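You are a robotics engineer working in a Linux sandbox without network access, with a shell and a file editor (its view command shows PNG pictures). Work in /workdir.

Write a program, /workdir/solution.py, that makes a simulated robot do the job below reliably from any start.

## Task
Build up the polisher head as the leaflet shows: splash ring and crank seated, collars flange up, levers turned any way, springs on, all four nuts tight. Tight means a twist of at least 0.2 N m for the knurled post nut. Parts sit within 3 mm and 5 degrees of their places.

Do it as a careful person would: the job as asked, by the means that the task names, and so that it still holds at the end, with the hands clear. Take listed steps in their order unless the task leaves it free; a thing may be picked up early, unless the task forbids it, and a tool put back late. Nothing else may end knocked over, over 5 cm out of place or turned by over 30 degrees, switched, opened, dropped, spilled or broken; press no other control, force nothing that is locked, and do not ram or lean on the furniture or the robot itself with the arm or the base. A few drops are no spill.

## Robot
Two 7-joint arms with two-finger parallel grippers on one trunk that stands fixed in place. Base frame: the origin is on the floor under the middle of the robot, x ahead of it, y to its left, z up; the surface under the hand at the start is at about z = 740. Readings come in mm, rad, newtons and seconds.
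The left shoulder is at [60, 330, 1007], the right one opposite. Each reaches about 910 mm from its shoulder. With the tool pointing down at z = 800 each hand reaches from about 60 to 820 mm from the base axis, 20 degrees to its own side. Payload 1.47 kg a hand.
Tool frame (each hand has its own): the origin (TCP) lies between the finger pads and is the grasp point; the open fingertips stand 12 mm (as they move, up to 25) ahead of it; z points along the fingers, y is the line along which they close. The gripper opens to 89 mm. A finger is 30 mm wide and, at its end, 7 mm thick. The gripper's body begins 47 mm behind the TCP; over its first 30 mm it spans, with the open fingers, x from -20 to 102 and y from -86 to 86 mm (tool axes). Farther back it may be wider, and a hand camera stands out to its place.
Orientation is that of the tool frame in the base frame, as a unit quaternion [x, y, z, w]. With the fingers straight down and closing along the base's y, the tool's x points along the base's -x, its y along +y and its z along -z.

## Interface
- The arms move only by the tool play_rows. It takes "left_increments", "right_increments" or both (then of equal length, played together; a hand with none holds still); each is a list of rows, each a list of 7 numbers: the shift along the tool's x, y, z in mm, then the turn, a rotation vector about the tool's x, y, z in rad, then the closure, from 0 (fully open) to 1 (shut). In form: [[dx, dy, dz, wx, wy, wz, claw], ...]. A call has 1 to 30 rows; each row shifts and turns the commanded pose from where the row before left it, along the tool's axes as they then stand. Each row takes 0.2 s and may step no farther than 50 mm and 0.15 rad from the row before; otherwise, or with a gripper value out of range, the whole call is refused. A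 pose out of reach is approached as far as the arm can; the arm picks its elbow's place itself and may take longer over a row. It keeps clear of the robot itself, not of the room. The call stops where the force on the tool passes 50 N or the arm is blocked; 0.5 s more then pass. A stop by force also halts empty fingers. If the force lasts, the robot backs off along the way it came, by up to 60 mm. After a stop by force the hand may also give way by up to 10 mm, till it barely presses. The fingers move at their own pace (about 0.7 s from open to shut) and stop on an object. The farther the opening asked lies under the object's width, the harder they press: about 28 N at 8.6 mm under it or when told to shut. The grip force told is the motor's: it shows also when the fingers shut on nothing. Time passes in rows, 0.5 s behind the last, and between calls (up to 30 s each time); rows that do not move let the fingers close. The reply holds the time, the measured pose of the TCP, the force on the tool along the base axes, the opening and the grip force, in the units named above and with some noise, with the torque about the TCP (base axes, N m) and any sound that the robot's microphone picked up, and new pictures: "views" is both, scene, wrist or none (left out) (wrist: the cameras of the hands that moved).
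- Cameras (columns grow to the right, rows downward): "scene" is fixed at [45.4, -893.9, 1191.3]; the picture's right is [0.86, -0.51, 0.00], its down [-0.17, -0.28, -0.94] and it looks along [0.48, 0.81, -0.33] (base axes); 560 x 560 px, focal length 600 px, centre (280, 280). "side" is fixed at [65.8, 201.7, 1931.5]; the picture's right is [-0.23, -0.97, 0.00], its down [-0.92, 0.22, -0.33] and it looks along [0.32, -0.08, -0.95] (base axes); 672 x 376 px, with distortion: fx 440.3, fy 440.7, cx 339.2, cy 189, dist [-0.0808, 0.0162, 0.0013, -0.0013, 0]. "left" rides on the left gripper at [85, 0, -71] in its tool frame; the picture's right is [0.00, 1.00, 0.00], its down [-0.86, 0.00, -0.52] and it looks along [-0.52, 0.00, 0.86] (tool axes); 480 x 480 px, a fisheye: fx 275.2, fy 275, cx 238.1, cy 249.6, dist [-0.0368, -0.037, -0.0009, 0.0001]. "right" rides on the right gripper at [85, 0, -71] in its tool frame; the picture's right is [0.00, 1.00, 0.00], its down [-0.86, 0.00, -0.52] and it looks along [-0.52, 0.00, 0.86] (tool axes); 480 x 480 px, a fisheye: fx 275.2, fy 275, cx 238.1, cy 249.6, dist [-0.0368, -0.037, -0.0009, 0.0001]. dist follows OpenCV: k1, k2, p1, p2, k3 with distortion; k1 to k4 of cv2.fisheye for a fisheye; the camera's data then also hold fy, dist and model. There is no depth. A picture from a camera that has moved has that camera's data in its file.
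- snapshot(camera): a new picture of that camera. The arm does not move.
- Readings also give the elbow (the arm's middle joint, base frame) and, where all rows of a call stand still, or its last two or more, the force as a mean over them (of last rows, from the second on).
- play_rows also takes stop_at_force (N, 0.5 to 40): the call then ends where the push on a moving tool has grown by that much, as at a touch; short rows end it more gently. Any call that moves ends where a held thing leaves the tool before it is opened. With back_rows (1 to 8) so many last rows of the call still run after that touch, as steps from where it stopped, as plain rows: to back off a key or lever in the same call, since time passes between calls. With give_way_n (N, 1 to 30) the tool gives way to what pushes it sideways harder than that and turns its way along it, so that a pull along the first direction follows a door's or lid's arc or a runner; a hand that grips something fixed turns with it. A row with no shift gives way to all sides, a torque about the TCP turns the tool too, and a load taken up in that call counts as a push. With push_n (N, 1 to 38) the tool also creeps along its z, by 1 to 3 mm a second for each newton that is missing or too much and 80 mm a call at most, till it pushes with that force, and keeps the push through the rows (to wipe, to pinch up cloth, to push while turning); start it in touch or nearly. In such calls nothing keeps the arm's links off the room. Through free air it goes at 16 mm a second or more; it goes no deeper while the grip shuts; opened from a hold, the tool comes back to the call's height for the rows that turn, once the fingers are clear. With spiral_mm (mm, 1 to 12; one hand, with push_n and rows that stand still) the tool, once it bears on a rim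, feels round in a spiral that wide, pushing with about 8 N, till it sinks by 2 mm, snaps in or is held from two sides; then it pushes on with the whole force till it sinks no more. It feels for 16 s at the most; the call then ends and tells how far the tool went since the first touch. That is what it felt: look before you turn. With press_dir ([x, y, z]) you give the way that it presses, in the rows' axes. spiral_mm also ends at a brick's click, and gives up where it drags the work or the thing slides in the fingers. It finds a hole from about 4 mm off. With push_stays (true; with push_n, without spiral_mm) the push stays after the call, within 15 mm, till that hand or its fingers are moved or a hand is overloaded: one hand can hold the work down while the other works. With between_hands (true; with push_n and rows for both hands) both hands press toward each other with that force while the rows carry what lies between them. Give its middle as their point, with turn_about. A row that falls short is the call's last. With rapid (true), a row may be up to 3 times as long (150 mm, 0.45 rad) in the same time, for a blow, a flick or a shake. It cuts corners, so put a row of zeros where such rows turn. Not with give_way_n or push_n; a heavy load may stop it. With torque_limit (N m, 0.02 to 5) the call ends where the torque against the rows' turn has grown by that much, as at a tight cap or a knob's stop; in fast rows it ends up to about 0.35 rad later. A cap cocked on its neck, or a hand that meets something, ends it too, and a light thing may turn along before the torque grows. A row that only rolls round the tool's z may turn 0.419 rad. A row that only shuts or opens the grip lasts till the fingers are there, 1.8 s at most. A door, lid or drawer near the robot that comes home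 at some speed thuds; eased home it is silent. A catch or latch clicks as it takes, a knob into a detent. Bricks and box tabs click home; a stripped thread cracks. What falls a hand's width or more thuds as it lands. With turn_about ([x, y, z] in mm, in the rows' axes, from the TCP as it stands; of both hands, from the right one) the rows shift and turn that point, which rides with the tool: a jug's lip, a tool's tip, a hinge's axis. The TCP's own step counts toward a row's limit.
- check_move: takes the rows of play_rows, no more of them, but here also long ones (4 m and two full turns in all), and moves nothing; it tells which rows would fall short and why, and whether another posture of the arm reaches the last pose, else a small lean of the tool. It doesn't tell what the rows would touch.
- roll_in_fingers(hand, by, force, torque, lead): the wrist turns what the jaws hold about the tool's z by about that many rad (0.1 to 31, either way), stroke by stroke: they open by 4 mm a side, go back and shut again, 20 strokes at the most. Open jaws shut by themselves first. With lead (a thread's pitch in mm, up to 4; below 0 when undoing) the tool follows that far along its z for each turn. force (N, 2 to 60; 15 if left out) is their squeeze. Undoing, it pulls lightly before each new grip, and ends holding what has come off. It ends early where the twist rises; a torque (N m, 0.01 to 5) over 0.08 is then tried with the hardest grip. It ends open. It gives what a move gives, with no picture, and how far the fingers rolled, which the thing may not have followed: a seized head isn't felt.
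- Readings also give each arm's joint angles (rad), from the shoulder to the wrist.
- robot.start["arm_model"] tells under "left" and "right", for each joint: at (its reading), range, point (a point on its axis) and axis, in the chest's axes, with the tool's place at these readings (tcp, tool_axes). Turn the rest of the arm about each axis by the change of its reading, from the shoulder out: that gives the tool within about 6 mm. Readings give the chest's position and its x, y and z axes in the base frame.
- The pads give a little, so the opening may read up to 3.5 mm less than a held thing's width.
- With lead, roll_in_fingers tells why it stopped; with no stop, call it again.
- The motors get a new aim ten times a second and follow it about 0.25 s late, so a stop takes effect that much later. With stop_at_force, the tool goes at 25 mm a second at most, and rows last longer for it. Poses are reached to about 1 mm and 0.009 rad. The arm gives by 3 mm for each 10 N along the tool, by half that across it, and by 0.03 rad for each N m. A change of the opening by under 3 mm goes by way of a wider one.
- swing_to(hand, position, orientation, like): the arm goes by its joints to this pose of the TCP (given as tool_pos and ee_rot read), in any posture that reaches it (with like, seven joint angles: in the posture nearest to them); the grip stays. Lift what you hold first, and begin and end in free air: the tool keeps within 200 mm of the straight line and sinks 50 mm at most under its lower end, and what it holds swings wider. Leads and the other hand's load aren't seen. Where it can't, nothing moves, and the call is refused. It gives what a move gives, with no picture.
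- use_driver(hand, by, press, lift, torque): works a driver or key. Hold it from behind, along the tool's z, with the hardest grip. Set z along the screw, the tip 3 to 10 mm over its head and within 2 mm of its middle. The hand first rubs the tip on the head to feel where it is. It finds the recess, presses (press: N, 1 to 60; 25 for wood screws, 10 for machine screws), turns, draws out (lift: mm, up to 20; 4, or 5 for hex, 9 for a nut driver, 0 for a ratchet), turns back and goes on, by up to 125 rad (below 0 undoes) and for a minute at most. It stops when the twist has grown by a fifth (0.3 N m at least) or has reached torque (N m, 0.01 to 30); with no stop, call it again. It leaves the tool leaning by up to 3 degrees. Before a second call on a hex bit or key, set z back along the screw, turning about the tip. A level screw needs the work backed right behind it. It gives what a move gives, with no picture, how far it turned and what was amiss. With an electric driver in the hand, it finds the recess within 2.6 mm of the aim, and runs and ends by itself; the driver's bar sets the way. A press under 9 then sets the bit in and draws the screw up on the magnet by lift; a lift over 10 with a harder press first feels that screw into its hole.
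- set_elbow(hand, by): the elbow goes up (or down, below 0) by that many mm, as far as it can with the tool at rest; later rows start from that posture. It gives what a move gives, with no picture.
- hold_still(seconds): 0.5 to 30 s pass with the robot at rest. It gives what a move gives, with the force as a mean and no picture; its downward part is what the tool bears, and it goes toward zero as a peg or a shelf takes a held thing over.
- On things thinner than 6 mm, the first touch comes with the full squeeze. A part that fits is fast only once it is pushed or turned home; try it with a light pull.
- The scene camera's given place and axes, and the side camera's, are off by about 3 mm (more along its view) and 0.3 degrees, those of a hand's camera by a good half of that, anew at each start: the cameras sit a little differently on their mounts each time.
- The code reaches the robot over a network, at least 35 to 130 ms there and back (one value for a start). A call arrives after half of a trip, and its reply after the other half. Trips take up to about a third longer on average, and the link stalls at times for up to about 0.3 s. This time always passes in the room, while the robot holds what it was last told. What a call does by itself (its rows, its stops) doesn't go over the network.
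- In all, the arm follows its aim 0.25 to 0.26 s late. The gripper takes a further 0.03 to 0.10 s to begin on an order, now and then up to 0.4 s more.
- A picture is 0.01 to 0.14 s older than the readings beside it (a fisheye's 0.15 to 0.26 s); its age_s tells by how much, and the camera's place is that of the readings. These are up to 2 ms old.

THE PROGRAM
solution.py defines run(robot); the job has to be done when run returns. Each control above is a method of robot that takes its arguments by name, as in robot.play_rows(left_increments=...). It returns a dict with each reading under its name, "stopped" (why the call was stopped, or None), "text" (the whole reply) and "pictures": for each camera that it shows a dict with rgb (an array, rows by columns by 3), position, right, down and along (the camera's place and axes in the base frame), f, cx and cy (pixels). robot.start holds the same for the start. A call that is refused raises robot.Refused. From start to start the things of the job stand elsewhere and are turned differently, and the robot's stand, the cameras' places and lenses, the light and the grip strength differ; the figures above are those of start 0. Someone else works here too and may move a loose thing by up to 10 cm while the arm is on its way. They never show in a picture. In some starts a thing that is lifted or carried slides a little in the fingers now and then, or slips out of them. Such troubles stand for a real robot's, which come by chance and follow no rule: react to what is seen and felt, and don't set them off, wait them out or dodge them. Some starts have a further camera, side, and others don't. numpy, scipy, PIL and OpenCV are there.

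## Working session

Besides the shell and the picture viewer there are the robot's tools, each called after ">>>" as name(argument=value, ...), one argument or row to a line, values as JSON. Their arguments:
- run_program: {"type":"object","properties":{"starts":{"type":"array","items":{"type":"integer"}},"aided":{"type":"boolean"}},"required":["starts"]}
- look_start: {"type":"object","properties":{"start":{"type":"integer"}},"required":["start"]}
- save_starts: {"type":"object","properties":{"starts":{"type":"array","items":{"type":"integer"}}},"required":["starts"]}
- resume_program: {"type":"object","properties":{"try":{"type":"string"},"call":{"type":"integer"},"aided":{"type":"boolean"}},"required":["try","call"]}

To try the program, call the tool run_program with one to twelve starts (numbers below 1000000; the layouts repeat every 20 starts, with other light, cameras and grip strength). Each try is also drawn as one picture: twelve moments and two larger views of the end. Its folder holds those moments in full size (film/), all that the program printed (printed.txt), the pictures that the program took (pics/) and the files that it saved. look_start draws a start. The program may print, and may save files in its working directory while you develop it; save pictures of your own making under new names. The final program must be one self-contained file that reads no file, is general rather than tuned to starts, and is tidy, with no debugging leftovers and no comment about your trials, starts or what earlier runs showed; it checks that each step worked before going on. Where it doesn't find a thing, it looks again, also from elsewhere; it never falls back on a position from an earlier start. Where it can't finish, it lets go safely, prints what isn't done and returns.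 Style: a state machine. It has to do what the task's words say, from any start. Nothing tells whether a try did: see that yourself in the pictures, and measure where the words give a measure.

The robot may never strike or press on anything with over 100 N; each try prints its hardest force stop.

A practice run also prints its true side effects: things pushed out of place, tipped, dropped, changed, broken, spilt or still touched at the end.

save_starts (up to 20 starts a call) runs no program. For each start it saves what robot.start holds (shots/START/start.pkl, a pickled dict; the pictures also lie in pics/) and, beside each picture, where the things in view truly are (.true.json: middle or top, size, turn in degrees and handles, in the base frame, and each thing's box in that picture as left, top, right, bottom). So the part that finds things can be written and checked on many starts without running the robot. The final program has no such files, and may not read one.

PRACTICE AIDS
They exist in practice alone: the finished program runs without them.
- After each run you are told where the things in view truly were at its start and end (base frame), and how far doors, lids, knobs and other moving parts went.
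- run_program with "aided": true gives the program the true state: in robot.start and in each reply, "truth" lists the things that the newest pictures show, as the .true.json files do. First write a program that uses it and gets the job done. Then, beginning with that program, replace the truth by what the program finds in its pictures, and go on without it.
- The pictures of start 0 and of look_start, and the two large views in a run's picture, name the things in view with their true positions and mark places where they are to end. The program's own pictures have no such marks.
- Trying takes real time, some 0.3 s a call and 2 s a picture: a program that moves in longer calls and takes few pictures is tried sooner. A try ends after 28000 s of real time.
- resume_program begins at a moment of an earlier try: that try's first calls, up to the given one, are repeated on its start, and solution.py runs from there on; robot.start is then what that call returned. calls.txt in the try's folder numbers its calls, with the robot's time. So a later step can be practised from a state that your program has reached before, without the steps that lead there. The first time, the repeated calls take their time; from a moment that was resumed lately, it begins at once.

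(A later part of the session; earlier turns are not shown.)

View /workdir/view/a.png

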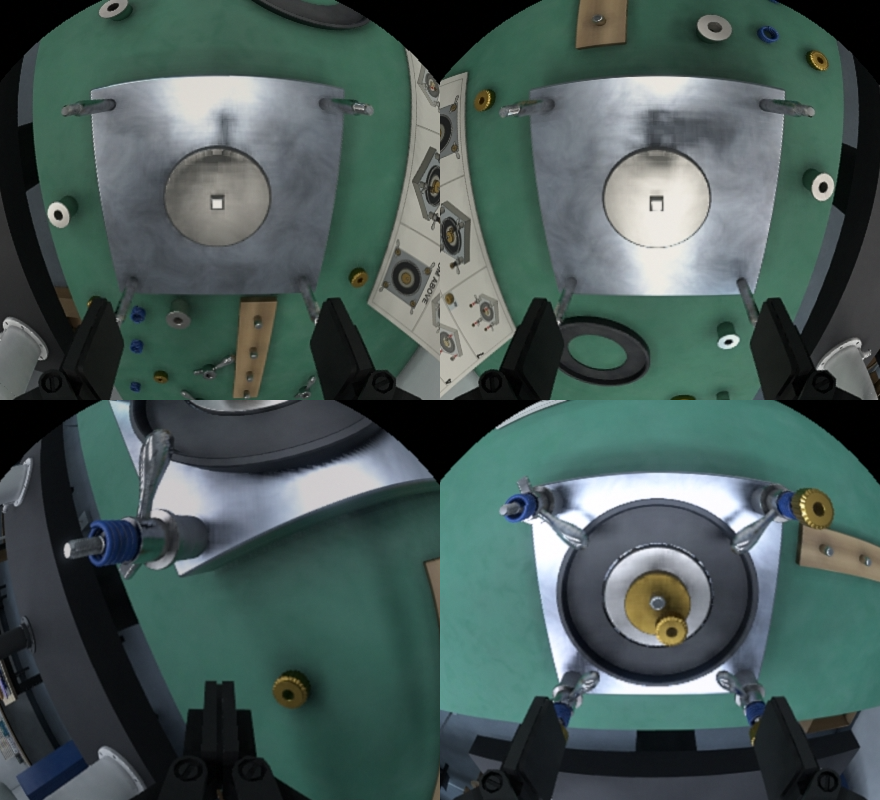

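```bash
cd /workdir; ls; ls src dev; wc -l src/*.py
```

```text
dev
main.py
pics
runs
shots
solution.py
src
start0
view
dev:
__pycache__
ba.py
build.sh
cam.py
dr.py
e0.pkl
e1.py
e10.py
e11.py
e2.py
e3.py
e4.py
e5.py
e6.py
e7.py
e8.py
e9.py
ed.py
hooks.py
jj.py
ld.py
lint.py
mv.py
off.py
p1.py
p2.py
p3.py
p4.py
p5.py
p6.py
p7.py
pl.py
replay.py
src_024
src_026
src_027
src_030
st.sh
sum.sh
t1.py
t10.py
t11.py
t12.py
t13.py
t14.py
t15.py
t16.py
t17.py
t18.py
t19.py
t2.py
t20.py
t21.py
t22.py
t23.py
t24.py
t25.py
t26.py
t27.py
t28.py
t29.py
t3.py
t30.py
t31.py
t32.py
t33.py
t34.py
t35.py
t36.py
t37.py
t38.py
t39.py
t4.py
t40.py
t41.py
t42.py
t43.py
t44.py
t45.py
t46.py
t47.py
t48.py
t49.py
t5.py
t50.py
t51.py
t52.py
t6.py
t7.py
t8.py
t9.py
tidy1.py
tidy2.py
tr.sh
vi.py
x1.py
x2.py
x3.py
x4.py
x5.py
x6.py
x7.py
x8.py
x9.py

src:
a_base.py
b_view.py
c_fixtures.py
d_parts.py
e_bench.py
f_arm.py
g_plan.py
h_job.py
   146 src/a_base.py
   176 src/b_view.py
   120 src/c_fixtures.py
   387 src/d_parts.py
   272 src/e_bench.py
   219 src/f_arm.py
   311 src/g_plan.py
   561 src/h_job.py
  2192 total
```

```bash
cd /workdir; cat src/a_base.py src/b_view.py src/c_fixtures.py
```

```text
"""Builds up the polisher head: ring, crank, collars, levers, springs, nuts.

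Lengths are in mm, angles in degrees unless named otherwise, and poses are in the base frame.
"""
import contextlib
import functools
import itertools
from dataclasses import dataclass

import cv2
import numpy as np
from scipy.optimize import least_squares
from scipy.spatial import ConvexHull, QhullError, cKDTree
from scipy.spatial.transform import Rotation

# Dimensions of the bench and the fixtures on it.
BENCH = 740.0
PLATE_TOP, PLATE_HALF = 786.0, 113.0
BOSS_TOP, BOSS_RADIUS, STUB_TOP = 792.0, 48.0, 802.0
POST_TIP, POST_OFFSET, POST_RADIUS = 866.5, 94.0, 6.0
STRIP_TOP, STRIP_HALF = 752.0, (25.0, 135.0)
PEG_TOP, PEG_RADIUS, PEG_OFFSETS = 768.0, 5.0, (-105.0, -35.0, 35.0, 105.0)
LEAFLET_HALF, LEAFLET_DEPTH, LEAFLET_HEIGHT = 212.0, 170.0, 295.0

UP = np.array([0.0, 0.0, 1.0])
DOWN = np.diag([-1.0, 1.0, -1.0])


# ---------------------------------------------------------------- geometry

def turn(axis, degrees):
    """Rotation matrix about 'x', 'y' or 'z'."""
    return Rotation.from_euler(axis, degrees, degrees=True).as_matrix()


def unit(v):
    v = np.asarray(v, float)
    return v / (np.linalg.norm(v, axis=-1, keepdims=True) + 1e-12)


def dot(a, b):
    return np.einsum("...i,...i->...", a, b)


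def heading(v):
    return float(np.degrees(np.arctan2(v[1], v[0])))


def wrap(degrees):
    return (degrees + 180.0) % 360.0 - 180.0


def angle_between(a, b):
    return float(np.degrees(np.arccos(np.clip(unit(a) @ unit(b), -1.0, 1.0))))


def tipped(a, b):
    """The least rotation that takes direction a to direction b."""
    return Rotation.from_rotvec(unit(np.cross(a, b)) * angle_between(a, b), degrees=True).as_matrix()


def flat_distance(a, b):
    return float(np.hypot(a[0] - b[0], a[1] - b[1]))


class Pose:
    """A position p and a rotation R."""

    def __init__(self, p=(0.0, 0.0, 0.0), R=None):
        self.p = np.array(p, float)
        self.R = np.eye(3) if R is None else np.array(R, float)

    def __matmul__(self, other):
        return Pose(self.apply(other.p), self.R @ other.R)

    def apply(self, points):
        return np.asarray(points, float) @ self.R.T + self.p

    def local(self, points):
        return (np.asarray(points, float) - self.p) @ self.R

    def inverse(self):
        return Pose(-self.p @ self.R, self.R.T)

    def shifted(self, by):
        return Pose(self.p + by, self.R)

    def backed(self, distance):
        """A tool pose drawn back along its fingers."""
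        return self.shifted(-distance * self.R[:, 2])

    def at_height(self, z):
        return Pose([self.p[0], self.p[1], z], self.R)

    @property
    def tilt(self):
        return angle_between(self.R[:, 2], UP)

    @property
    def yaw(self):
        return heading(self.R[:, 0])


def circle(radius, z, count=48, centre=(0.0, 0.0)):
    """Points and tangents of a level circle."""
    a = (np.arange(count) + 0.5) * 2 * np.pi / count
    points = np.stack([centre[0] + radius * np.cos(a), centre[1] + radius * np.sin(a), np.full(count, z)], 1)
    return points, np.stack([-np.sin(a), np.cos(a), np.zeros(count)], 1)


def segment(a, b, count):
    """Points and tangents of a straight edge."""
    return np.linspace(a, b, count), np.tile(unit(np.subtract(b, a)), (count, 1))


def joined(*curves):
    return tuple(np.concatenate(column) for column in zip(*curves))


def box_corners(half_x, half_y, z0, z1):
    return np.array(list(itertools.product((-half_x, half_x), (-half_y, half_y), (z0, z1))))


def drum_corners(radius, z0, z1, centre=(0.0, 0.0)):
    return np.concatenate([circle(1.04 * radius, z, 12, centre)[0] for z in (z0, z1)])


def sheet(corner, side_a, side_b, step):
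    """A grid of points on a parallelogram."""
    a, b = (np.linspace(0, 1, int(np.linalg.norm(side) / step) + 2)[:, None] * side for side in (side_a, side_b))
    return (np.asarray(corner) + a[:, None] + b).reshape(-1, 3)


def block(half_x, half_y, z0, z1, step):
    """A grid of points on the top and the sides of a box."""
    x, y, z = np.diag([2 * half_x, 2 * half_y, z0 - z1])
    corner = np.array([-half_x, -half_y, z1])
    return np.concatenate([sheet(corner + offset, a, b, step)
                           for offset, a, b in ((0, x, y), (0, x, z), (y, x, z), (0, y, z), (x, y, z))])


def pin(radius, z0, z1, centre):
    """Points on an upright pin."""
    return np.concatenate([circle(radius, z, 8, centre)[0] for z in np.arange(z1, z0, -4.0)])


# ---------------------------------------------------------------- pictures

def ramp(value, low, high):
    return np.clip((value - low) / (high - low), 0.0, 1.0)


def lookup(image, uv, interpolation=cv2.INTER_LINEAR):
    """Samples an image at an array of pixel positions; outside it reads zero."""
    flat = np.ascontiguousarray(uv, np.float32).reshape(-1, 2)
    padded = np.concatenate([flat, np.zeros((-len(flat) % 1024, 2), np.float32)]).reshape(-1, 1024, 2)
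    values = cv2.remap(image, padded, None, interpolation)
    return values.reshape((-1,) + image.shape[2:])[:len(flat)].reshape(uv.shape[:-1] + image.shape[2:])


def grown(mask, pixels):
    return cv2.dilate(np.uint8(mask), cv2.getStructuringElement(cv2.MORPH_ELLIPSE, (2 * pixels + 1,) * 2)) > 0


def fingertip(gap):
    """How far the fingertips stand ahead of the TCP at this opening."""
    return float(np.interp(gap, [0, 20, 40, 56, 70, 80, 89], [24.5, 24.6, 23.5, 21.6, 18.8, 15.8, 12.0]))


class View:
    """A hand camera's fisheye picture, with its colours sorted against the green mat."""

    def __init__(self, picture, tool, gap, mount_error=(0.0, 0.0, 0.0)):
        self.rgb = picture["rgb"]
        self.tool, self.gap = tool, gap
        u, _, vt = np.linalg.svd(np.array([picture["right"], picture["down"], picture["along"]], float).T)
        self.pose = Pose(np.array(picture["position"], float) + tool.R @ mount_error, u @ vt)
        self.focal = np.array([picture["f"], picture.get("fy", picture["f"])], np.float32)
        self.centre = np.array([picture["cx"], picture["cy"]], np.float32)
        self.dist = [float(k) for k in picture["dist"]]

    def _spread(self, theta):
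        k, t2 = self.dist, np.minimum(theta * theta, 1.4)
        return 1 + t2 * (k[0] + t2 * (k[1] + t2 * (k[2] + t2 * k[3])))

    def pixels(self, q):
        """The pixels of points given in the camera's frame."""
        r = np.sqrt(q[..., 0] ** 2 + q[..., 1] ** 2) + 1e-6
        theta = np.arctan2(r, q[..., 2])
        return q[..., :2] * (theta * self._spread(theta) / r)[..., None] * self.focal + self.centre

    def project(self, points):
        return self.pixels(self.pose.local(points))

    def point_at(self, uv, z):
        """Where the ray through a pixel is at height z (one height or several)."""
        offset = (np.asarray(uv) - self.centre) / self.focal
        theta = radius = np.linalg.norm(offset)
        for _ in range(8):
            theta = radius / self._spread(theta)
        ray = self.pose.R @ np.r_[unit(offset) * np.sin(theta), np.cos(theta)]
        return self.pose.p + np.multiply.outer((z - self.pose.p[2]) / min(ray[2], -1e-3), ray)

    def mask_of(self, bodies, grow=0):
        """The pixels that convex bodies, each given by its corners, cover."""
        mask = np.zeros(self.rgb.shape[:2], np.uint8)
        for corners in bodies:
            triangles = corners[ConvexHull(corners).simplices]
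            steps = int(np.ptp(corners, axis=0).max() / 25) + 1
            outlines = np.linspace(triangles, np.roll(triangles, -1, 1), steps, endpoint=False, axis=2)
            for outline in np.round(self.project(outlines)).astype(np.int32):
                cv2.fillPoly(mask, [outline.reshape(-1, 2)], 1)
        return grown(mask, grow)

    def lit(self):
        """1 inside the lens circle and above the gripper's body."""
        rows, columns = np.indices(self.rgb.shape[:2]) - self.centre[::-1, None, None]
        return np.float32((np.hypot(columns, rows) < 0.97 * self.focal[0]) & (rows < 0.55 * self.focal[1]))

    def fingers(self, grow):
        """The pixels that the fingers cover."""
        half, tip = self.gap / 2, fingertip(self.gap)
        pieces = (15, 7.5, tip - 40, tip - 0.5), (11, 15, tip - 52, tip - 10), (11, 45, tip - 64, tip - 45)
        bodies = [box_corners(half_x, thickness / 2, z0, z1) + [0, side * (half + thickness / 2), 0]
                  for side in (-1, 1) for half_x, thickness, z0, z1 in pieces]
        return self.mask_of(map(self.tool.apply, bodies), grow)

    def clear(self):
        """1 where the room is seen: inside the lens circle and not behind the gripper."""
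        return self.lit * ~self.fingers(2)

    def _tints(self):
        """Log ratios of red and of blue to green, and the log of green itself, less those of the mat."""
        rgb = cv2.GaussianBlur(np.float32(self.rgb), (0, 0), 0.5) + 4
        red, blue, light = np.log([rgb[..., 0] / rgb[..., 1], rgb[..., 2] / rgb[..., 1], rgb[..., 1]])
        green = (red < -0.25) & (blue < 0.05) & (blue > -0.35) & (rgb[..., 1] > 45) & (self.clear > 0)
        mat = [np.median(c[green]) for c in (red, blue, light)] if green.sum() > 300 else [-0.46, -0.13, 4.7]
        return red - mat[0], blue - mat[1], light - mat[2]

    def colour(self, name):
        """How much each pixel looks like mat, grey, dark grey, wood, brass or blue (0 to 1)."""
        red, blue, light = self._tints
        cool = blue - 0.37 * red
        if name == "mat":
            return (1 - ramp(red, 0.1, 0.3)) * (1 - ramp(np.abs(blue), 0.1, 0.22))
        if name == "grey":
            return ramp(red, 0.08, 0.34) * ramp(cool, -0.2, -0.1) * (1 - ramp(cool, 0.14, 0.26))
        if name == "dark":
            return self.colour("grey") * (1 - ramp(light, -0.3, 0.0))
        if name == "blue":
            return ramp(cool, 0.12, 0.36)
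        brass = 1 - ramp(blue - 0.14 * ramp(np.float32(self.rgb[..., 1]), 215, 250), -0.3, -0.14)
        return brass if name == "brass" else ramp(red, 0.3, 0.5) * (1 - ramp(cool, -0.2, -0.1)) * (1 - brass)

    def evidence(self, name, within=1.0):
        """From -1 (not that colour) to 1 (that colour); 0 where nothing can be told."""
        return np.float32((2 * self.colour(name) - 1) * self.clear * within)

    def changes(self, earlier, landmarks):
        """From -1 (as in an earlier view from the same place) to 1 (changed); three landmarks line the two up."""
        warp = cv2.getAffineTransform(np.float32(earlier.project(landmarks)), np.float32(self.project(landmarks)))
        now, then = (np.log(cv2.GaussianBlur(np.float32(view.rgb), (0, 0), 0.8) + 20) for view in (self, earlier))
        change = now - cv2.warpAffine(then, warp, now.shape[1::-1], borderMode=cv2.BORDER_REPLICATE)
        change -= np.median(change[self.clear > 0], axis=0)
        return np.float32((2 * ramp(np.maximum(change, -0.6 * change).max(2), 0.06, 0.2) - 1) * self.clear)

    def slopes(self):
        """The structure tensor (xx, xy, yy) of the picture's brightness steps."""
        image = cv2.GaussianBlur(np.sqrt(np.float32(self.rgb)), (0, 0), 0.6)
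        dx, dy = (cv2.Scharr(image, -1, *order, scale=1 / 32) for order in ((1, 0), (0, 1)))
        return np.stack([(a * b).sum(2) for a, b in ((dx, dx), (dx, dy), (dy, dy))], -1)

    def find_edges(self, points, tangents, reach):
        """Looks across the projected curve for the strongest colour step near each of its points.

        Returns the pixels found, the directions searched and the strength of each step.
        """
        uv = self.project(points)
        along = unit(self.project(points + 0.1 * tangents) - uv)
        across = np.stack([along[:, 1], -along[:, 0]], 1)
        steps = np.arange(-reach - 1, reach + 1.01, 0.5)
        profile = lookup(np.float32(self.rgb), uv[:, None] + across[:, None] * steps[:, None], cv2.INTER_CUBIC)
        slope, steps = np.linalg.norm(profile[:, 2:] - profile[:, :-2], axis=2), steps[1:-1]
        best = np.argmax((slope * np.exp(-0.5 * (steps / reach) ** 2))[:, 1:-1], 1) + 1
        before, peak, after = (slope[np.arange(len(best)), best + i] for i in (-1, 0, 1))
        bend = np.minimum(before - 2 * peak + after, -1e-6)
        shift = steps[best] + 0.5 * np.clip(0.5 * (before - after) / bend, -1, 1)
        return uv + across * shift[:, None], across, peak


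def fit_edges(views, curves, start, sigma, reaches=(4, 3, 2, 2), masked=True):
    """Adjusts parameters until model curves lie on the edges in the pictures.

    curves(x, view) gives the points and tangents; sigma says how far each parameter is expected
    to be from start. Returns the parameters and the share of points that lie on an edge.
    """
    start = x = np.array(start, float)
    share = 0.0
    for reach in reaches:
        found = []
        for view in views:
            points, tangents = curves(x, view)
            uv, across, strength = view.find_edges(points, tangents, reach)
            seen = lookup(view.clear, uv) > 0.5 if masked else np.ones(len(uv), bool)
            found.append((view, uv, across, ramp(strength, 4, 14) * seen, seen))

        def misses(x):
            return np.concatenate([dot(view.project(curves(x, view)[0]) - uv, across)
                                   for view, uv, across, _, _ in found])

        weight = np.concatenate([f[3] for f in found])
        x = least_squares(lambda x: np.r_[misses(x) * weight, 0.5 * (x - start) / sigma], x,
                          loss="soft_l1", f_scale=0.3, x_scale=sigma, max_nfev=12).x
        seen = np.concatenate([f[4] for f in found])
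        share = float(((np.abs(misses(x)) < 1.0) & (weight > 0.4)).sum() / max(seen.sum(), 0.4 * len(seen)))
    return x, share


# ---------------------------------------------------------------- finding the fixtures

def mount_error(views):
    """How far a hand camera sits from its stated place (tool axes), from the open fingers' outline."""
    points, tangents = joined(*[segment(*np.array(ends) * [1, side, 1], count) for side in (-1, 1) for ends, count in (
        (((11, 44.35, 10.8), (-11, 44.35, 10.8)), 14),
        (((-14.6, 44.35, 8), (-14.6, 44.35, -16)), 14),
        (((15, 47.3, 10.5), (15, 50.3, 10.5)), 10),
        (((15, 51.8, 10), (15, 51.8, 3)), 10))])

    def curves(x, view):
        return view.tool.apply(points - x), tangents @ view.tool.R.T

    return fit_edges(views, curves, np.zeros(3), np.full(3, 3.0), reaches=(9, 7, 4, 2, 2), masked=False)


class Chart:
    """The bench seen from straight above, at one height."""

    CELL = 4.0
    X, Y = np.meshgrid(np.arange(120.0, 1000.0, CELL), np.arange(-800.0, 900.0, CELL), indexing="ij")

    def __init__(self, views, z, colours):
        """Each colour's layer runs from -1 (not shown there) to 1 (shown); it is 0 where no view sees."""
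        self.points = np.stack([self.X, self.Y, np.full_like(self.X, z)], -1)
        shown, seen = dict.fromkeys(colours, 0.0), 0.01
        for view in views:
            uv, weight = view.project(self.points), unit(view.pose.p - self.points)[..., 2] ** 4
            seen = seen + weight * lookup(view.clear, uv)
            for colour in colours:
                shown[colour] = shown[colour] + weight * lookup(view.evidence(colour), uv)
        self.layers = {colour: np.float32(shown[colour] / seen) for colour in colours}

    def best_match(self, stencils, reach, yaws, allowed=True):
        """The level pose at which stencils {colour: weight(x, y)} fit best, and how well (-1 to 1)."""
        cells = int(reach / self.CELL)
        offsets = self.CELL * np.stack(np.mgrid[-cells:cells + 1, -cells:cells + 1], -1)
        best = (None, -np.inf)
        for yaw in yaws:
            x, y = np.moveaxis(offsets @ turn("z", yaw)[:2, :2], -1, 0)
            kernels = {colour: np.float32(stencil(x, y)) for colour, stencil in stencils.items()}
            score = sum(cv2.filter2D(self.layers[colour], -1, kernel / kernel.sum(), borderType=cv2.BORDER_CONSTANT)
                        for colour, kernel in kernels.items()) * allowed / len(kernels)
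            cell = np.unravel_index(np.argmax(score), score.shape)
            if score[cell] > best[1]:
                best = (Pose(self.points[cell], turn("z", yaw)), float(score[cell]))
        return best


def band(value, low, high):
    return (value > low) & (value < high)


def find_plate(views):
    """The plate's pose (at the middle of its top), to a few mm."""
    def edge(x, y):
        return np.maximum(np.abs(x), np.abs(y)) - PLATE_HALF

    pose, score = Chart(views, PLATE_TOP, ("grey", "mat")).best_match(
        {"grey": lambda x, y: band(edge(x, y), -40, 0), "mat": lambda x, y: band(edge(x, y), 0, 15)},
        190, np.arange(-45, 45, 3.0))
    return pose if score > 0.5 else None


def refine_plate(views, plate):
    """The plate's exact pose from its four edges; None if they are not where expected."""
    def curves(x, _):
        half = PLATE_HALF + x[3]
        points, tangents = joined(*[segment(*np.array([[half, -70, 0], [half, 70, 0]]) @ turn("z", a), 30)
                                    for a in (0, 90, 180, 270)])
        R = turn("z", x[2])
        return points @ R.T + [x[0], x[1], PLATE_TOP], tangents @ R.T

    x, share = fit_edges(views, curves, [*plate.p[:2], plate.yaw, 0], [5, 5, 3, 0.5], reaches=(9, 5, 3, 2))
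    return Pose([x[0], x[1], PLATE_TOP], turn("z", x[2])) if share > 0.5 else None


def find_strip(views):
    """The wooden peg strip's pose (at the middle of its top); None if there is none."""
    def edge(x, y):
        return np.maximum(np.abs(x) - STRIP_HALF[0], np.abs(y) - STRIP_HALF[1])

    strip, score = Chart(views, STRIP_TOP, ("wood", "mat")).best_match(
        {"wood": lambda x, y: edge(x, y) < 0, "mat": lambda x, y: band(edge(x, y), 0, 15)},
        160, np.arange(-90, 90, 3.0))
    if score < 0.4:
        return None

    def curves(x, view):
        pose, parts = Pose([x[0], x[1], STRIP_TOP], turn("z", x[2])), []
        eye = strip.local(view.pose.p)
        for axis, side in itertools.product((0, 1), (-1, 1)):
            ends = np.zeros((2, 3))
            ends[:, axis], ends[:, 1 - axis] = side * STRIP_HALF[axis], np.array([-0.9, 0.9]) * STRIP_HALF[1 - axis]
            ends[:, 2] = BENCH - STRIP_TOP if side * eye[axis] > STRIP_HALF[axis] else 0
            parts.append(segment(*pose.apply(ends), 24 - 14 * axis))
        return joined(*parts)

    near = sorted(views, key=lambda v: np.linalg.norm(v.pose.p - strip.p))[:3]
    x, _ = fit_edges(near, curves, [*strip.p[:2], strip.yaw], [3, 3, 1.5], reaches=(5, 3, 2))
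    return Pose([x[0], x[1], STRIP_TOP], turn("z", x[2]))


def find_leaflet(chart, plate):
    """The pose of the middle of the leaflet's lower edge, x pointing behind it; None if there is none."""
    pose, score = chart.best_match(
        {"grey": lambda x, y: band(x, 0, 16) & (np.abs(y) < LEAFLET_HALF),
         "mat": lambda x, y: band(x, -16, 0) & (np.abs(y) < LEAFLET_HALF)
         | band(x, -16, 20) & band(np.abs(y) - LEAFLET_HALF, 8, 50)},
        280, np.arange(-30, 30, 1.0), chart.X > plate.p[0] + PLATE_HALF)
    return pose if score > 0.4 else None


def find_outline(chart):
    """The corners of the green mat."""
    _, labels, stats, _ = cv2.connectedComponentsWithStats(np.uint8(chart.layers["mat"] > 0.5), connectivity=4)
    points = chart.points[labels == 1 + np.argmax(stats[1:, cv2.CC_STAT_AREA])]
    return points[ConvexHull(points[:, :2]).vertices]
```

```bash
cd /workdir; cat src/d_parts.py
```

```text
# ---------------------------------------------------------------- the parts

def lathe(profile, step, frame=Pose()):
    """Points, normals and areas on the surface that a profile of (radius, z) corners sweeps about z."""
    bands = []
    for (r0, z0), (r1, z1) in zip(profile, profile[1:]):
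        length = np.hypot(r1 - r0, z1 - z0)
        rows = max(1, round(length / step))
        for t in (np.arange(rows) + 0.5) / rows:
            radius = r0 + t * (r1 - r0)
            count = max(6, int(2 * np.pi * radius / step))
            points, tangents = circle(radius, z0 + t * (z1 - z0), count)
            normals = (np.cross(tangents, UP) * (z0 - z1) + UP * (r1 - r0)) / length
            areas = np.full(count, 2 * np.pi * radius * length / rows / count)
            bands.append((frame.apply(points), normals @ frame.R.T, areas))
    return joined(*bands)


def slab(half_x, half_y, half_z, step, frame):
    """Points, normals and areas on the faces of a box."""
    half, faces = np.array([half_x, half_y, half_z]), []
    for axis, side in itertools.product(range(3), (-1, 1)):
        counts = np.maximum(1, np.round(2 * half / step)).astype(int)
        ticks = [(2 * (np.arange(count) + 0.5) / count - 1) * reach for reach, count in zip(half, counts)]
        ticks[axis] = [side * half[axis]]
        points = np.array(list(itertools.product(*ticks)))
        faces.append((frame.apply(points), np.tile(side * frame.R[:, axis], (len(points), 1)),
                      np.full(len(points), 4 * half.prod() / half[axis] / len(points))))
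    return joined(*faces)


def rim(radius, z, facing, centre=(0.0, 0.0)):
    """Points, tangents, face normals and lengths along a sharp circular edge of a face that looks up or down."""
    count = int(np.clip(4 * radius, 16, 90))
    points, tangents = circle(radius, z, count, centre)
    return points, tangents, np.tile(facing * UP, (count, 1)), np.full(count, 2 * np.pi * radius / count)


def flank(profile, frame=Pose()):
    """Axis points, directions, radii, flares and lengths along a round body whose two outlines show."""
    pieces = []
    for (r0, z0), (r1, z1) in zip(profile, profile[1:]):
        length = np.hypot(r1 - r0, z1 - z0)
        count = int(length / 2) + 1
        t = (np.arange(count) + 0.5) / count
        centres = frame.apply(np.outer(z0 + t * (z1 - z0), UP))
        pieces.append((centres, np.tile(frame.R[:, 2], (count, 1)), r0 + t * (r1 - r0),
                       np.full(count, (r1 - r0) / (z1 - z0)), np.full(count, length / count)))
    return joined(*pieces)


@dataclass(eq=False)
class Kind:
    """A kind of part. Its frame sits in the middle of its top face, with z up its bore."""

    name: str
    count: int
    colour: str
    mirrors: bool          # polished: faces that reflect the bench do not show its colour
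    radius: float
    height: float
    skin: tuple            # surface points, normals, areas
    rims: tuple
    flanks: tuple
    bodies: list           # corners of convex pieces that cover it
    core: tuple            # bore, radius, bottom and top of the tube that hides the rest from view
    rests: list            # (roll, pitch) in which it may lie; the first is the upright one
    keyed: bool            # its turn about z shows
    seat: float            # height of its top face when assembled
    width: float           # between the fingers
    depth: float           # how far the fingertips reach below its top face


def round_kind(name, count, colour, mirrors, profile, step, rims, rests, seat, width, depth):
    """A part turned from a profile of (radius, z) corners, which runs outward along its top and down."""
    radius, height = max(r for r, _ in profile), -min(z for _, z in profile)
    walls = [(a, b) for a, b in zip(profile, profile[1:]) if a[0] == b[0] and a[1] > b[1]]
    (_, top), (_, bottom) = next(wall for wall in walls if wall[0][0] == radius)
    return Kind(name, count, colour, mirrors, radius, height,
                skin=lathe(profile, step), rims=joined(*itertools.starmap(rim, rims)),
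                flanks=joined(*map(flank, walls)), bodies=[drum_corners(radius, -height, 0)],
                core=(profile[0][0], radius, bottom, top), rests=rests, keyed=False,
                seat=seat, width=width, depth=depth)


def ring_kind():
    ring = round_kind(
        "splash ring", count=1, colour="grey", mirrors=False,
        profile=[(50, -13), (86, -13), (86, 0), (90, 0), (90, -16), (50, -16)], step=6.0,
        rims=[(90, 0, 1), (50, -13, 1), (90, -16, -1), (50, -16, -1)],
        rests=[(0, 0)], seat=PLATE_TOP + 16, width=8.0, depth=11.0)
    ring.core = (0.0, 0.0, -1.0, 0.0)
    return ring


def crank_kind():
    throw = (7.0, 0.0)
    crank = round_kind(
        "crank", count=1, colour="brass", mirrors=False,
        profile=[(0, 0), (27.2, 0), (28, -0.8), (28, -15), (0, -15)], step=2.8,
        rims=[(27.5, -0.4, 1), (5.6, 11.6, 1, throw), (27.5, -14.6, -1)],
        rests=[(0, 0), (0, 90), (0, 202.5)], seat=BOSS_TOP + 15, width=56.0, depth=9.0)
    points, normals, areas = lathe([(0, 12), (5.2, 12)], 1.5, Pose([*throw, 0]))
    crank.skin = joined(crank.skin, (points, normals, -3 * areas))   # the steel pin counts against brass
    crank.rims = joined(crank.rims, rim(7, -15, -1))                 # the socket underneath
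    centres, along, radii, flares, lengths = flank([(6, 11), (6, 0.5)], Pose([*throw, 0]))
    crank.flanks = joined(crank.flanks, (centres, along, radii, flares, 4 * lengths))
    crank.bodies.append(drum_corners(6, 0, 12, throw))
    crank.keyed = True
    return crank


HANDLE = Pose([10, 0, -6.5], turn("y", 83))
HANDLE_PROFILE = [(0, 50.5), (4.2, 48.5), (6.6, 44), (7.0, 39), (3.3, 10), (3.3, 2)]


def lever_kind():
    lever = round_kind(
        "lever", count=4, colour="grey", mirrors=True,
        profile=[(6.5, 0), (12, 0), (12, -18), (6.5, -18)], step=2.2,
        rims=[(12, 0, 1), (6.5, 0, 1), (12, -18, -1), (6.5, -18, -1)],
        rests=[(0, 13), (0, 0), (0, -13)] + [(roll, 0) for roll in (-90, -60, -30, 30, 60, 90, 180)],
        seat=PLATE_TOP + 49, width=24.0, depth=13.0)
    tab = Pose(R=turn("z", 151)) @ Pose([19, 0, -16.5])
    lever.skin = joined(lever.skin, lathe(HANDLE_PROFILE, 2.2, HANDLE), slab(7.4, 4.5, 1.5, 2.2, tab))
    lever.flanks = joined(lever.flanks, flank(HANDLE_PROFILE, HANDLE))
    lever.bodies += [HANDLE.apply(np.concatenate([circle(r + 0.5, z, 8)[0] for r, z in HANDLE_PROFILE])),
                     tab.apply(box_corners(7.4, 4.5, -1.5, 1.5))]
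    lever.keyed = True
    return lever


RING, CRANK, LEVER = ring_kind(), crank_kind(), lever_kind()
COLLAR = round_kind(
    "collar", count=4, colour="grey", mirrors=True,
    profile=[(6.5, 0), (16, 0), (16, -4), (13.3, -4), (13.3, -30), (6.5, -30)], step=2.4,
    rims=[(16, 0, 1), (6.5, 0, 1), (13.3, -30, -1), (6.5, -30, -1)],
    rests=[(0, 0), (0, 84), (0, 180)], seat=PLATE_TOP + 30, width=32.0, depth=11.0)
SPRING = round_kind(
    "spring", count=4, colour="blue", mirrors=False,
    profile=[(7.5, 0), (10.2, 0), (10.2, -18), (7.5, -18), (7.5, 0)], step=1.9,
    rims=[(10.2, -1, 1), (10.2, -17, -1)],
    rests=[(0, 0), (0, 90)], seat=LEVER.seat + 18, width=21.0, depth=14.5)
NUT = round_kind(
    "nut", count=4, colour="brass", mirrors=False,
    profile=[(4.5, 0), (11.5, 0), (13.5, -2), (13.5, -16), (4.5, -16), (4.5, 0)], step=2.1,
    rims=[(13.3, -2, 1), (4.5, 0, 1), (13.3, -14, -1), (4.5, -16, -1)],
    rests=[(0, 0), (0, 90), (0, 180)], seat=SPRING.seat + 16, width=26.5, depth=12.5)
KINDS = [RING, CRANK, COLLAR, LEVER, SPRING, NUT]   # in the leaflet's order


@dataclass(eq=False)
class Part:
    kind: Kind
    pose: Pose
    seen_from: float = np.inf      # distance of the camera that measured the pose
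    inspected: bool = False        # its tilt and height are known from two close views
    failures: float = 0.0
    bad_grips: tuple = ()          # rotations of the tool with which it could not be picked up

    @property
    def points(self):
        return self.pose.apply(self.kind.skin[0])

    @property
    def bodies(self):
        return [self.pose.apply(corners) for corners in self.kind.bodies]


def turned_over(kind, pose):
    return pose @ Pose([0, 0, -kind.height], DOWN)


# ---------------------------------------------------------------- matching a part to pictures

EDGE_WEIGHT = 5.0      # mm² of matching colour that one mm of sharp edge is worth


def hidden(kind, points, rays):
    """Whether the part's core lies between these points and the camera."""
    bore, radius, bottom, top = kind.core
    climb = np.where(np.abs(rays[..., 2]) < 1e-4, 1e-4, rays[..., 2])
    a, b = (bottom + 0.3 - points[..., 2]) / climb, (top - 0.3 - points[..., 2]) / climb
    enter, leave = np.maximum(np.minimum(a, b), 0), np.maximum(a, b)
    x, y, dx, dy = points[..., 0], points[..., 1], rays[..., 0], rays[..., 1]
    nearest = np.clip(-(x * dx + y * dy) / (dx * dx + dy * dy + 1e-6), enter, leave)
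    inmost, outmost = ((x + t * dx) ** 2 + (y + t * dy) ** 2 for t in (nearest, leave))
    return (leave > enter) & (inmost < max(radius - 0.4, 0) ** 2) & (outmost > (bore + 0.4) ** 2)


class Matcher:
    """Scores many poses of one kind of part against one view, by its colour's area and by its edges."""

    def __init__(self, kind, view, evidence, near):
        self.kind, self.view, self.evidence = kind, view, evidence
        self.range = float(np.linalg.norm(view.pose.p - near))

    def _frames(self, P, R):
        """For each pose: the camera's place in the part's frame, and the part's axes in the camera's."""
        camera = self.view.pose
        eye = np.einsum("hji,hj->hi", R, camera.p - P)[:, None]
        return np.float32(eye), np.float32(R.transpose(0, 2, 1) @ camera.R)

    def shown(self, P, R, subset=slice(None)):
        """The pixels of the surface points and the area in which each shows the part's colour."""
        points, normals, areas = (np.float32(column[subset]) for column in self.kind.skin)
        eye, axes = self._frames(P, R)
        rays = eye - points
        squares = dot(rays, rays)
        rays /= np.sqrt(squares)[..., None]
        facing = np.maximum(dot(rays, normals), 0)
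        weight = facing * areas * (self.range ** 2 / squares) * ~hidden(self.kind, points, rays)
        if self.kind.mirrors:
            up = np.float32(R[:, 2])
            weight *= ramp(2 * facing * (up @ normals.T) - dot(rays, up[:, None]), -0.25, 0.1)
        return self.view.pixels((points - eye) @ axes), weight

    def colour_score(self, P, R, subset=slice(None)):
        uv, weight = self.shown(P, R, subset)
        return (weight * lookup(self.evidence, uv)).sum(1)

    def outline(self, P, R):
        """The pixels of the part's edges, their directions and the length that each stands for."""
        eye, axes = self._frames(P, R)
        points, tangents, normals, lengths = map(np.float32, self.kind.rims)
        weight = lengths * ramp(dot(unit(eye - points), normals), 0.0, 0.3)
        curves = [np.broadcast_arrays(points, tangents, weight[..., None])]
        centres, along, radii, flares, lengths = map(np.float32, self.kind.flanks)
        across = np.cross(along, unit(eye - centres))
        weight = 0.5 * lengths * np.linalg.norm(across, axis=-1)
        for side in (unit(across), -unit(across)):
            points, tangents = centres + radii[:, None] * side, along + flares[:, None] * side
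            curves.append(np.broadcast_arrays(points, tangents, weight[..., None]))
        points, tangents, weight = (np.concatenate(column, 1) for column in zip(*curves))
        uv = self.view.pixels((points - eye) @ axes)
        directions = unit(self.view.pixels((points + 0.2 * tangents - eye) @ axes) - uv)
        visible = ~hidden(self.kind, points, unit(eye - points)) * lookup(self.view.clear, uv)
        return uv, directions, weight[..., 0] * visible

    def edge_score(self, P, R):
        uv, along, weight = self.outline(P, R)
        xx, xy, yy = np.moveaxis(lookup(self.view.slopes, uv, cv2.INTER_CUBIC), -1, 0)
        dx, dy = along[..., 0], along[..., 1]
        step = np.sqrt(np.maximum(xx * dy * dy - 2 * xy * dx * dy + yy * dx * dx - 0.3 * (xx + yy), 0))
        return EDGE_WEIGHT * (weight * (step / (step + 0.8) - 0.15)).sum(1)

    def scorer(self, pose):
        """A score function for poses near this one."""
        points, normals, _ = self.kind.skin
        front = dot(unit(pose.local(self.view.pose.p) - points), normals) > -0.25
        terms = [self.edge_score]
        if self.evidence is not None:
            terms.append(functools.partial(self.colour_score, subset=front))
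        return lambda P, R: sum(term(P, R) for term in terms)

    def sharpness(self, pose):
        """How clearly the part's edges show at this pose (0 to about 0.6)."""
        P, R = pose.p[None], pose.R[None]
        return float(self.edge_score(P, R)[0] / EDGE_WEIGHT / (self.outline(P, R)[2].sum() + 1))

    def agreement(self, pose):
        """The share of the part that can be judged in this view, and how well its colour is found there (-1 to 1)."""
        uv, weight = self.shown(pose.p[None], pose.R[None])
        weight = np.maximum(weight, 0)
        judged = float((weight * lookup(np.float32(self.evidence != 0), uv)).sum())
        found = float((weight * lookup(self.evidence, uv)).sum())
        return judged / (float(weight.sum()) + 1e-6), found / (judged + 1e-6)


def part_matcher(kind, view, pose):
    """A matcher for a part in the fingers or on the head, where grey and polished things show no telling colour."""
    return Matcher(kind, view, view.evidence(kind.colour) if kind in (SPRING, NUT) else None, pose.p)


def refine(matchers, pose, sigma, axes=np.eye(3), stiffness=0.5, rounds=14):
    """Searches near a pose for the best match; returns the pose and its score.

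    sigma gives the expected shifts (mm) along, and turns (degrees) about, the three axes; zero fixes one.
    """
    sigma = np.array(sigma, float)
    free = np.flatnonzero(sigma)
    scorers = [matcher.scorer(pose) for matcher in matchers]
    random, batch = np.random.default_rng(0), 10 * len(free)

    def poses(x):
        full = np.zeros((len(x), 6))
        full[:, free] = x * sigma[free]
        turns = Rotation.from_rotvec(full[:, 3:] @ axes.T, degrees=True).as_matrix()
        return pose.p + full[:, :3] @ axes.T, turns @ pose.R

    def scores(x):
        return sum(scorer(*poses(x)) for scorer in scorers) - stiffness * (x * x).sum(1)

    mean, spread = np.zeros(len(free)), np.eye(len(free))
    weights = np.log(batch // 4 + 0.5) - np.log(np.arange(batch // 4) + 1)
    weights /= weights.sum()
    for _ in range(rounds):
        steps = random.multivariate_normal(np.zeros(len(free)), spread, batch)
        steps[0] = 0
        best = steps[np.argsort(-scores(mean + steps))[:len(weights)]]
        mean, spread = mean + weights @ best, 0.45 * spread + 0.55 * (best.T * weights) @ best
    P, R = poses(mean[None])
    return Pose(P[0], R[0]), float(scores(mean[None])[0])


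def shows(view, part):
    """Whether the view shows a part on the head where it should be."""
    kind, matcher = part.kind, part_matcher(part.kind, view, part.pose)
    sigma = [1, 1, 1.5, 1, 1, 0] if kind is RING else [0.5, 0.5, 1.5, 0, 0, 4 * kind.keyed]
    fits = [refine([matcher], part.pose.shifted(rise * UP), sigma, stiffness=1.0, rounds=10) for rise in (0, 4, 8, 12)]
    pose, _ = max(fits, key=lambda fit: fit[1])
    return abs(pose.p[2] - part.pose.p[2]) < 3.5 and pose.tilt < 1.5 and matcher.sharpness(pose) > 0.15


def resting_poses(matcher, pixel, support):
    """Every way the part may lie on a support so that its coloured area is centred on this pixel."""
    kind, view = matcher.kind, matcher.view
    options = [(index, turn("z", yaw) @ turn("y", pitch) @ turn("x", roll))
               for index, (roll, pitch) in enumerate(kind.rests)
               for yaw in (range(0, 360, 15) if kind.keyed or pitch % 180 else [0])]
    R = np.array([rotation for _, rotation in options])
    heights = support - (R[:, 2] @ kind.skin[0].T).min(1)
    P = view.point_at(pixel, heights)
    weight = np.maximum(matcher.shown(P, R, slice(None, None, 3))[1], 0) + 1e-6
    centroids = np.einsum("hij,hj->hi", R, weight @ kind.skin[0][::3] / weight.sum(1, keepdims=True))
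    return np.array([index for index, _ in options]), view.point_at(pixel, heights + centroids[:, 2]) - centroids, R


def identify(matchers, pixel, supports):
    """The best pose for a part seen round this pixel of the first view, and its score.

    One view only tells the resting poses apart; with more a lever may also lean on something.
    """
    kind = matchers[0].kind
    rests, P, R = joined(*[resting_poses(matchers[0], pixel, z) for z in supports])
    if len(matchers) > 1:
        rests, P, R = joined(*[(rests, P + [x, y, 0], R) for x, y in itertools.product((-6, 0, 6), repeat=2)])
    rough = sum(matcher.colour_score(P, R, slice(None, None, 3)) for matcher in matchers)
    order = list(np.argsort(-rough))
    likely_rests = list(dict.fromkeys(rests[order]))[:len(matchers) + 1]
    tried = {next(i for i in order if rests[i] == rest) for rest in [0, *likely_rests]}
    results = []
    for i in tried:
        yaw = 8 if kind.keyed or kind.rests[rests[i]][1] % 180 else 0
        sigma = [3, 3, 3, 10, 10, yaw] if kind is LEVER and len(matchers) > 1 else [3, 3, 0, 0, 0, yaw]
        pose, score = refine(matchers, Pose(P[i], R[i]), sigma, rounds=8 + 4 * len(matchers))
        results.append((pose, score * (1.0 if rests[i] == 0 else 0.9 if kind is LEVER or len(matchers) == 1 else 0.95)))
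    return max(results, key=lambda result: result[1])


def likeliest(matchers, P, R, count):
    """Of many guesses at a part's pose, the few that match best."""
    likely = np.argsort(-sum(matcher.colour_score(P, R, slice(None, None, 5)) for matcher in matchers))[:40 * count]
    P, R = P[likely], R[likely]
    rough = sum(matcher.colour_score(P, R) + matcher.edge_score(P, R) for matcher in matchers)
    return [Pose(P[i], R[i]) for i in np.argsort(-rough)[:count]]


def best_fit(matchers, starts, sigma, rounds):
    """The best pose near any of several, and its score; sigma is given in the part's own axes."""
    return max((refine(matchers, pose, sigma, pose.R, rounds=rounds) for pose in starts), key=lambda fit: fit[1])


def locate(matchers, points):
    """The best pose, at any tilt, for a small part that lies near one of these points."""
    kind, random = matchers[0].kind, np.random.default_rng()
    R = Rotation.from_quat(random.normal(size=(6000, 4))).as_matrix()
    P = random.choice(points, len(R)) + random.normal(0, 4, (len(R), 3)) + R[:, :, 2] * kind.height / 2
    sigma = [2, 2, 2, 10, 10, 10 * kind.keyed]
    pose, _ = best_fit(matchers, likeliest(matchers, P, R, 20), sigma, 12)
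    over = turned_over(kind, pose)
    return best_fit(matchers, [pose, over, over @ Pose(R=turn("z", 180))], sigma, 18)[0]


def locate_ring(matchers, near, reach):
    """The ring's pose, flat on the mat or leaning on something; None if it is not within reach of a point."""
    random = np.random.default_rng()
    P = random.uniform([*(near[:2] - reach), BENCH + 10], [*(near[:2] + reach), POST_TIP - 20], (int(25 * reach), 3))
    R = Rotation.from_rotvec(random.normal(0, 14, P.shape), degrees=True).as_matrix()
    pose, _ = best_fit(matchers, likeliest(matchers, P, R, 5), [10, 10, 10, 7, 7, 0], 12)
    pose, score = best_fit(matchers, [pose], [2, 2, 2, 1.5, 1.5, 0], 16)
    flat, flat_score = best_fit(matchers, [Pose([*pose.p[:2], BENCH + RING.height])], [10, 10, 0, 0, 0, 0], 14)
    if score < 0.06 * np.pi * RING.radius ** 2 * len(matchers):
        return None
    return flat if flat_score > 0.75 * score else pose
```

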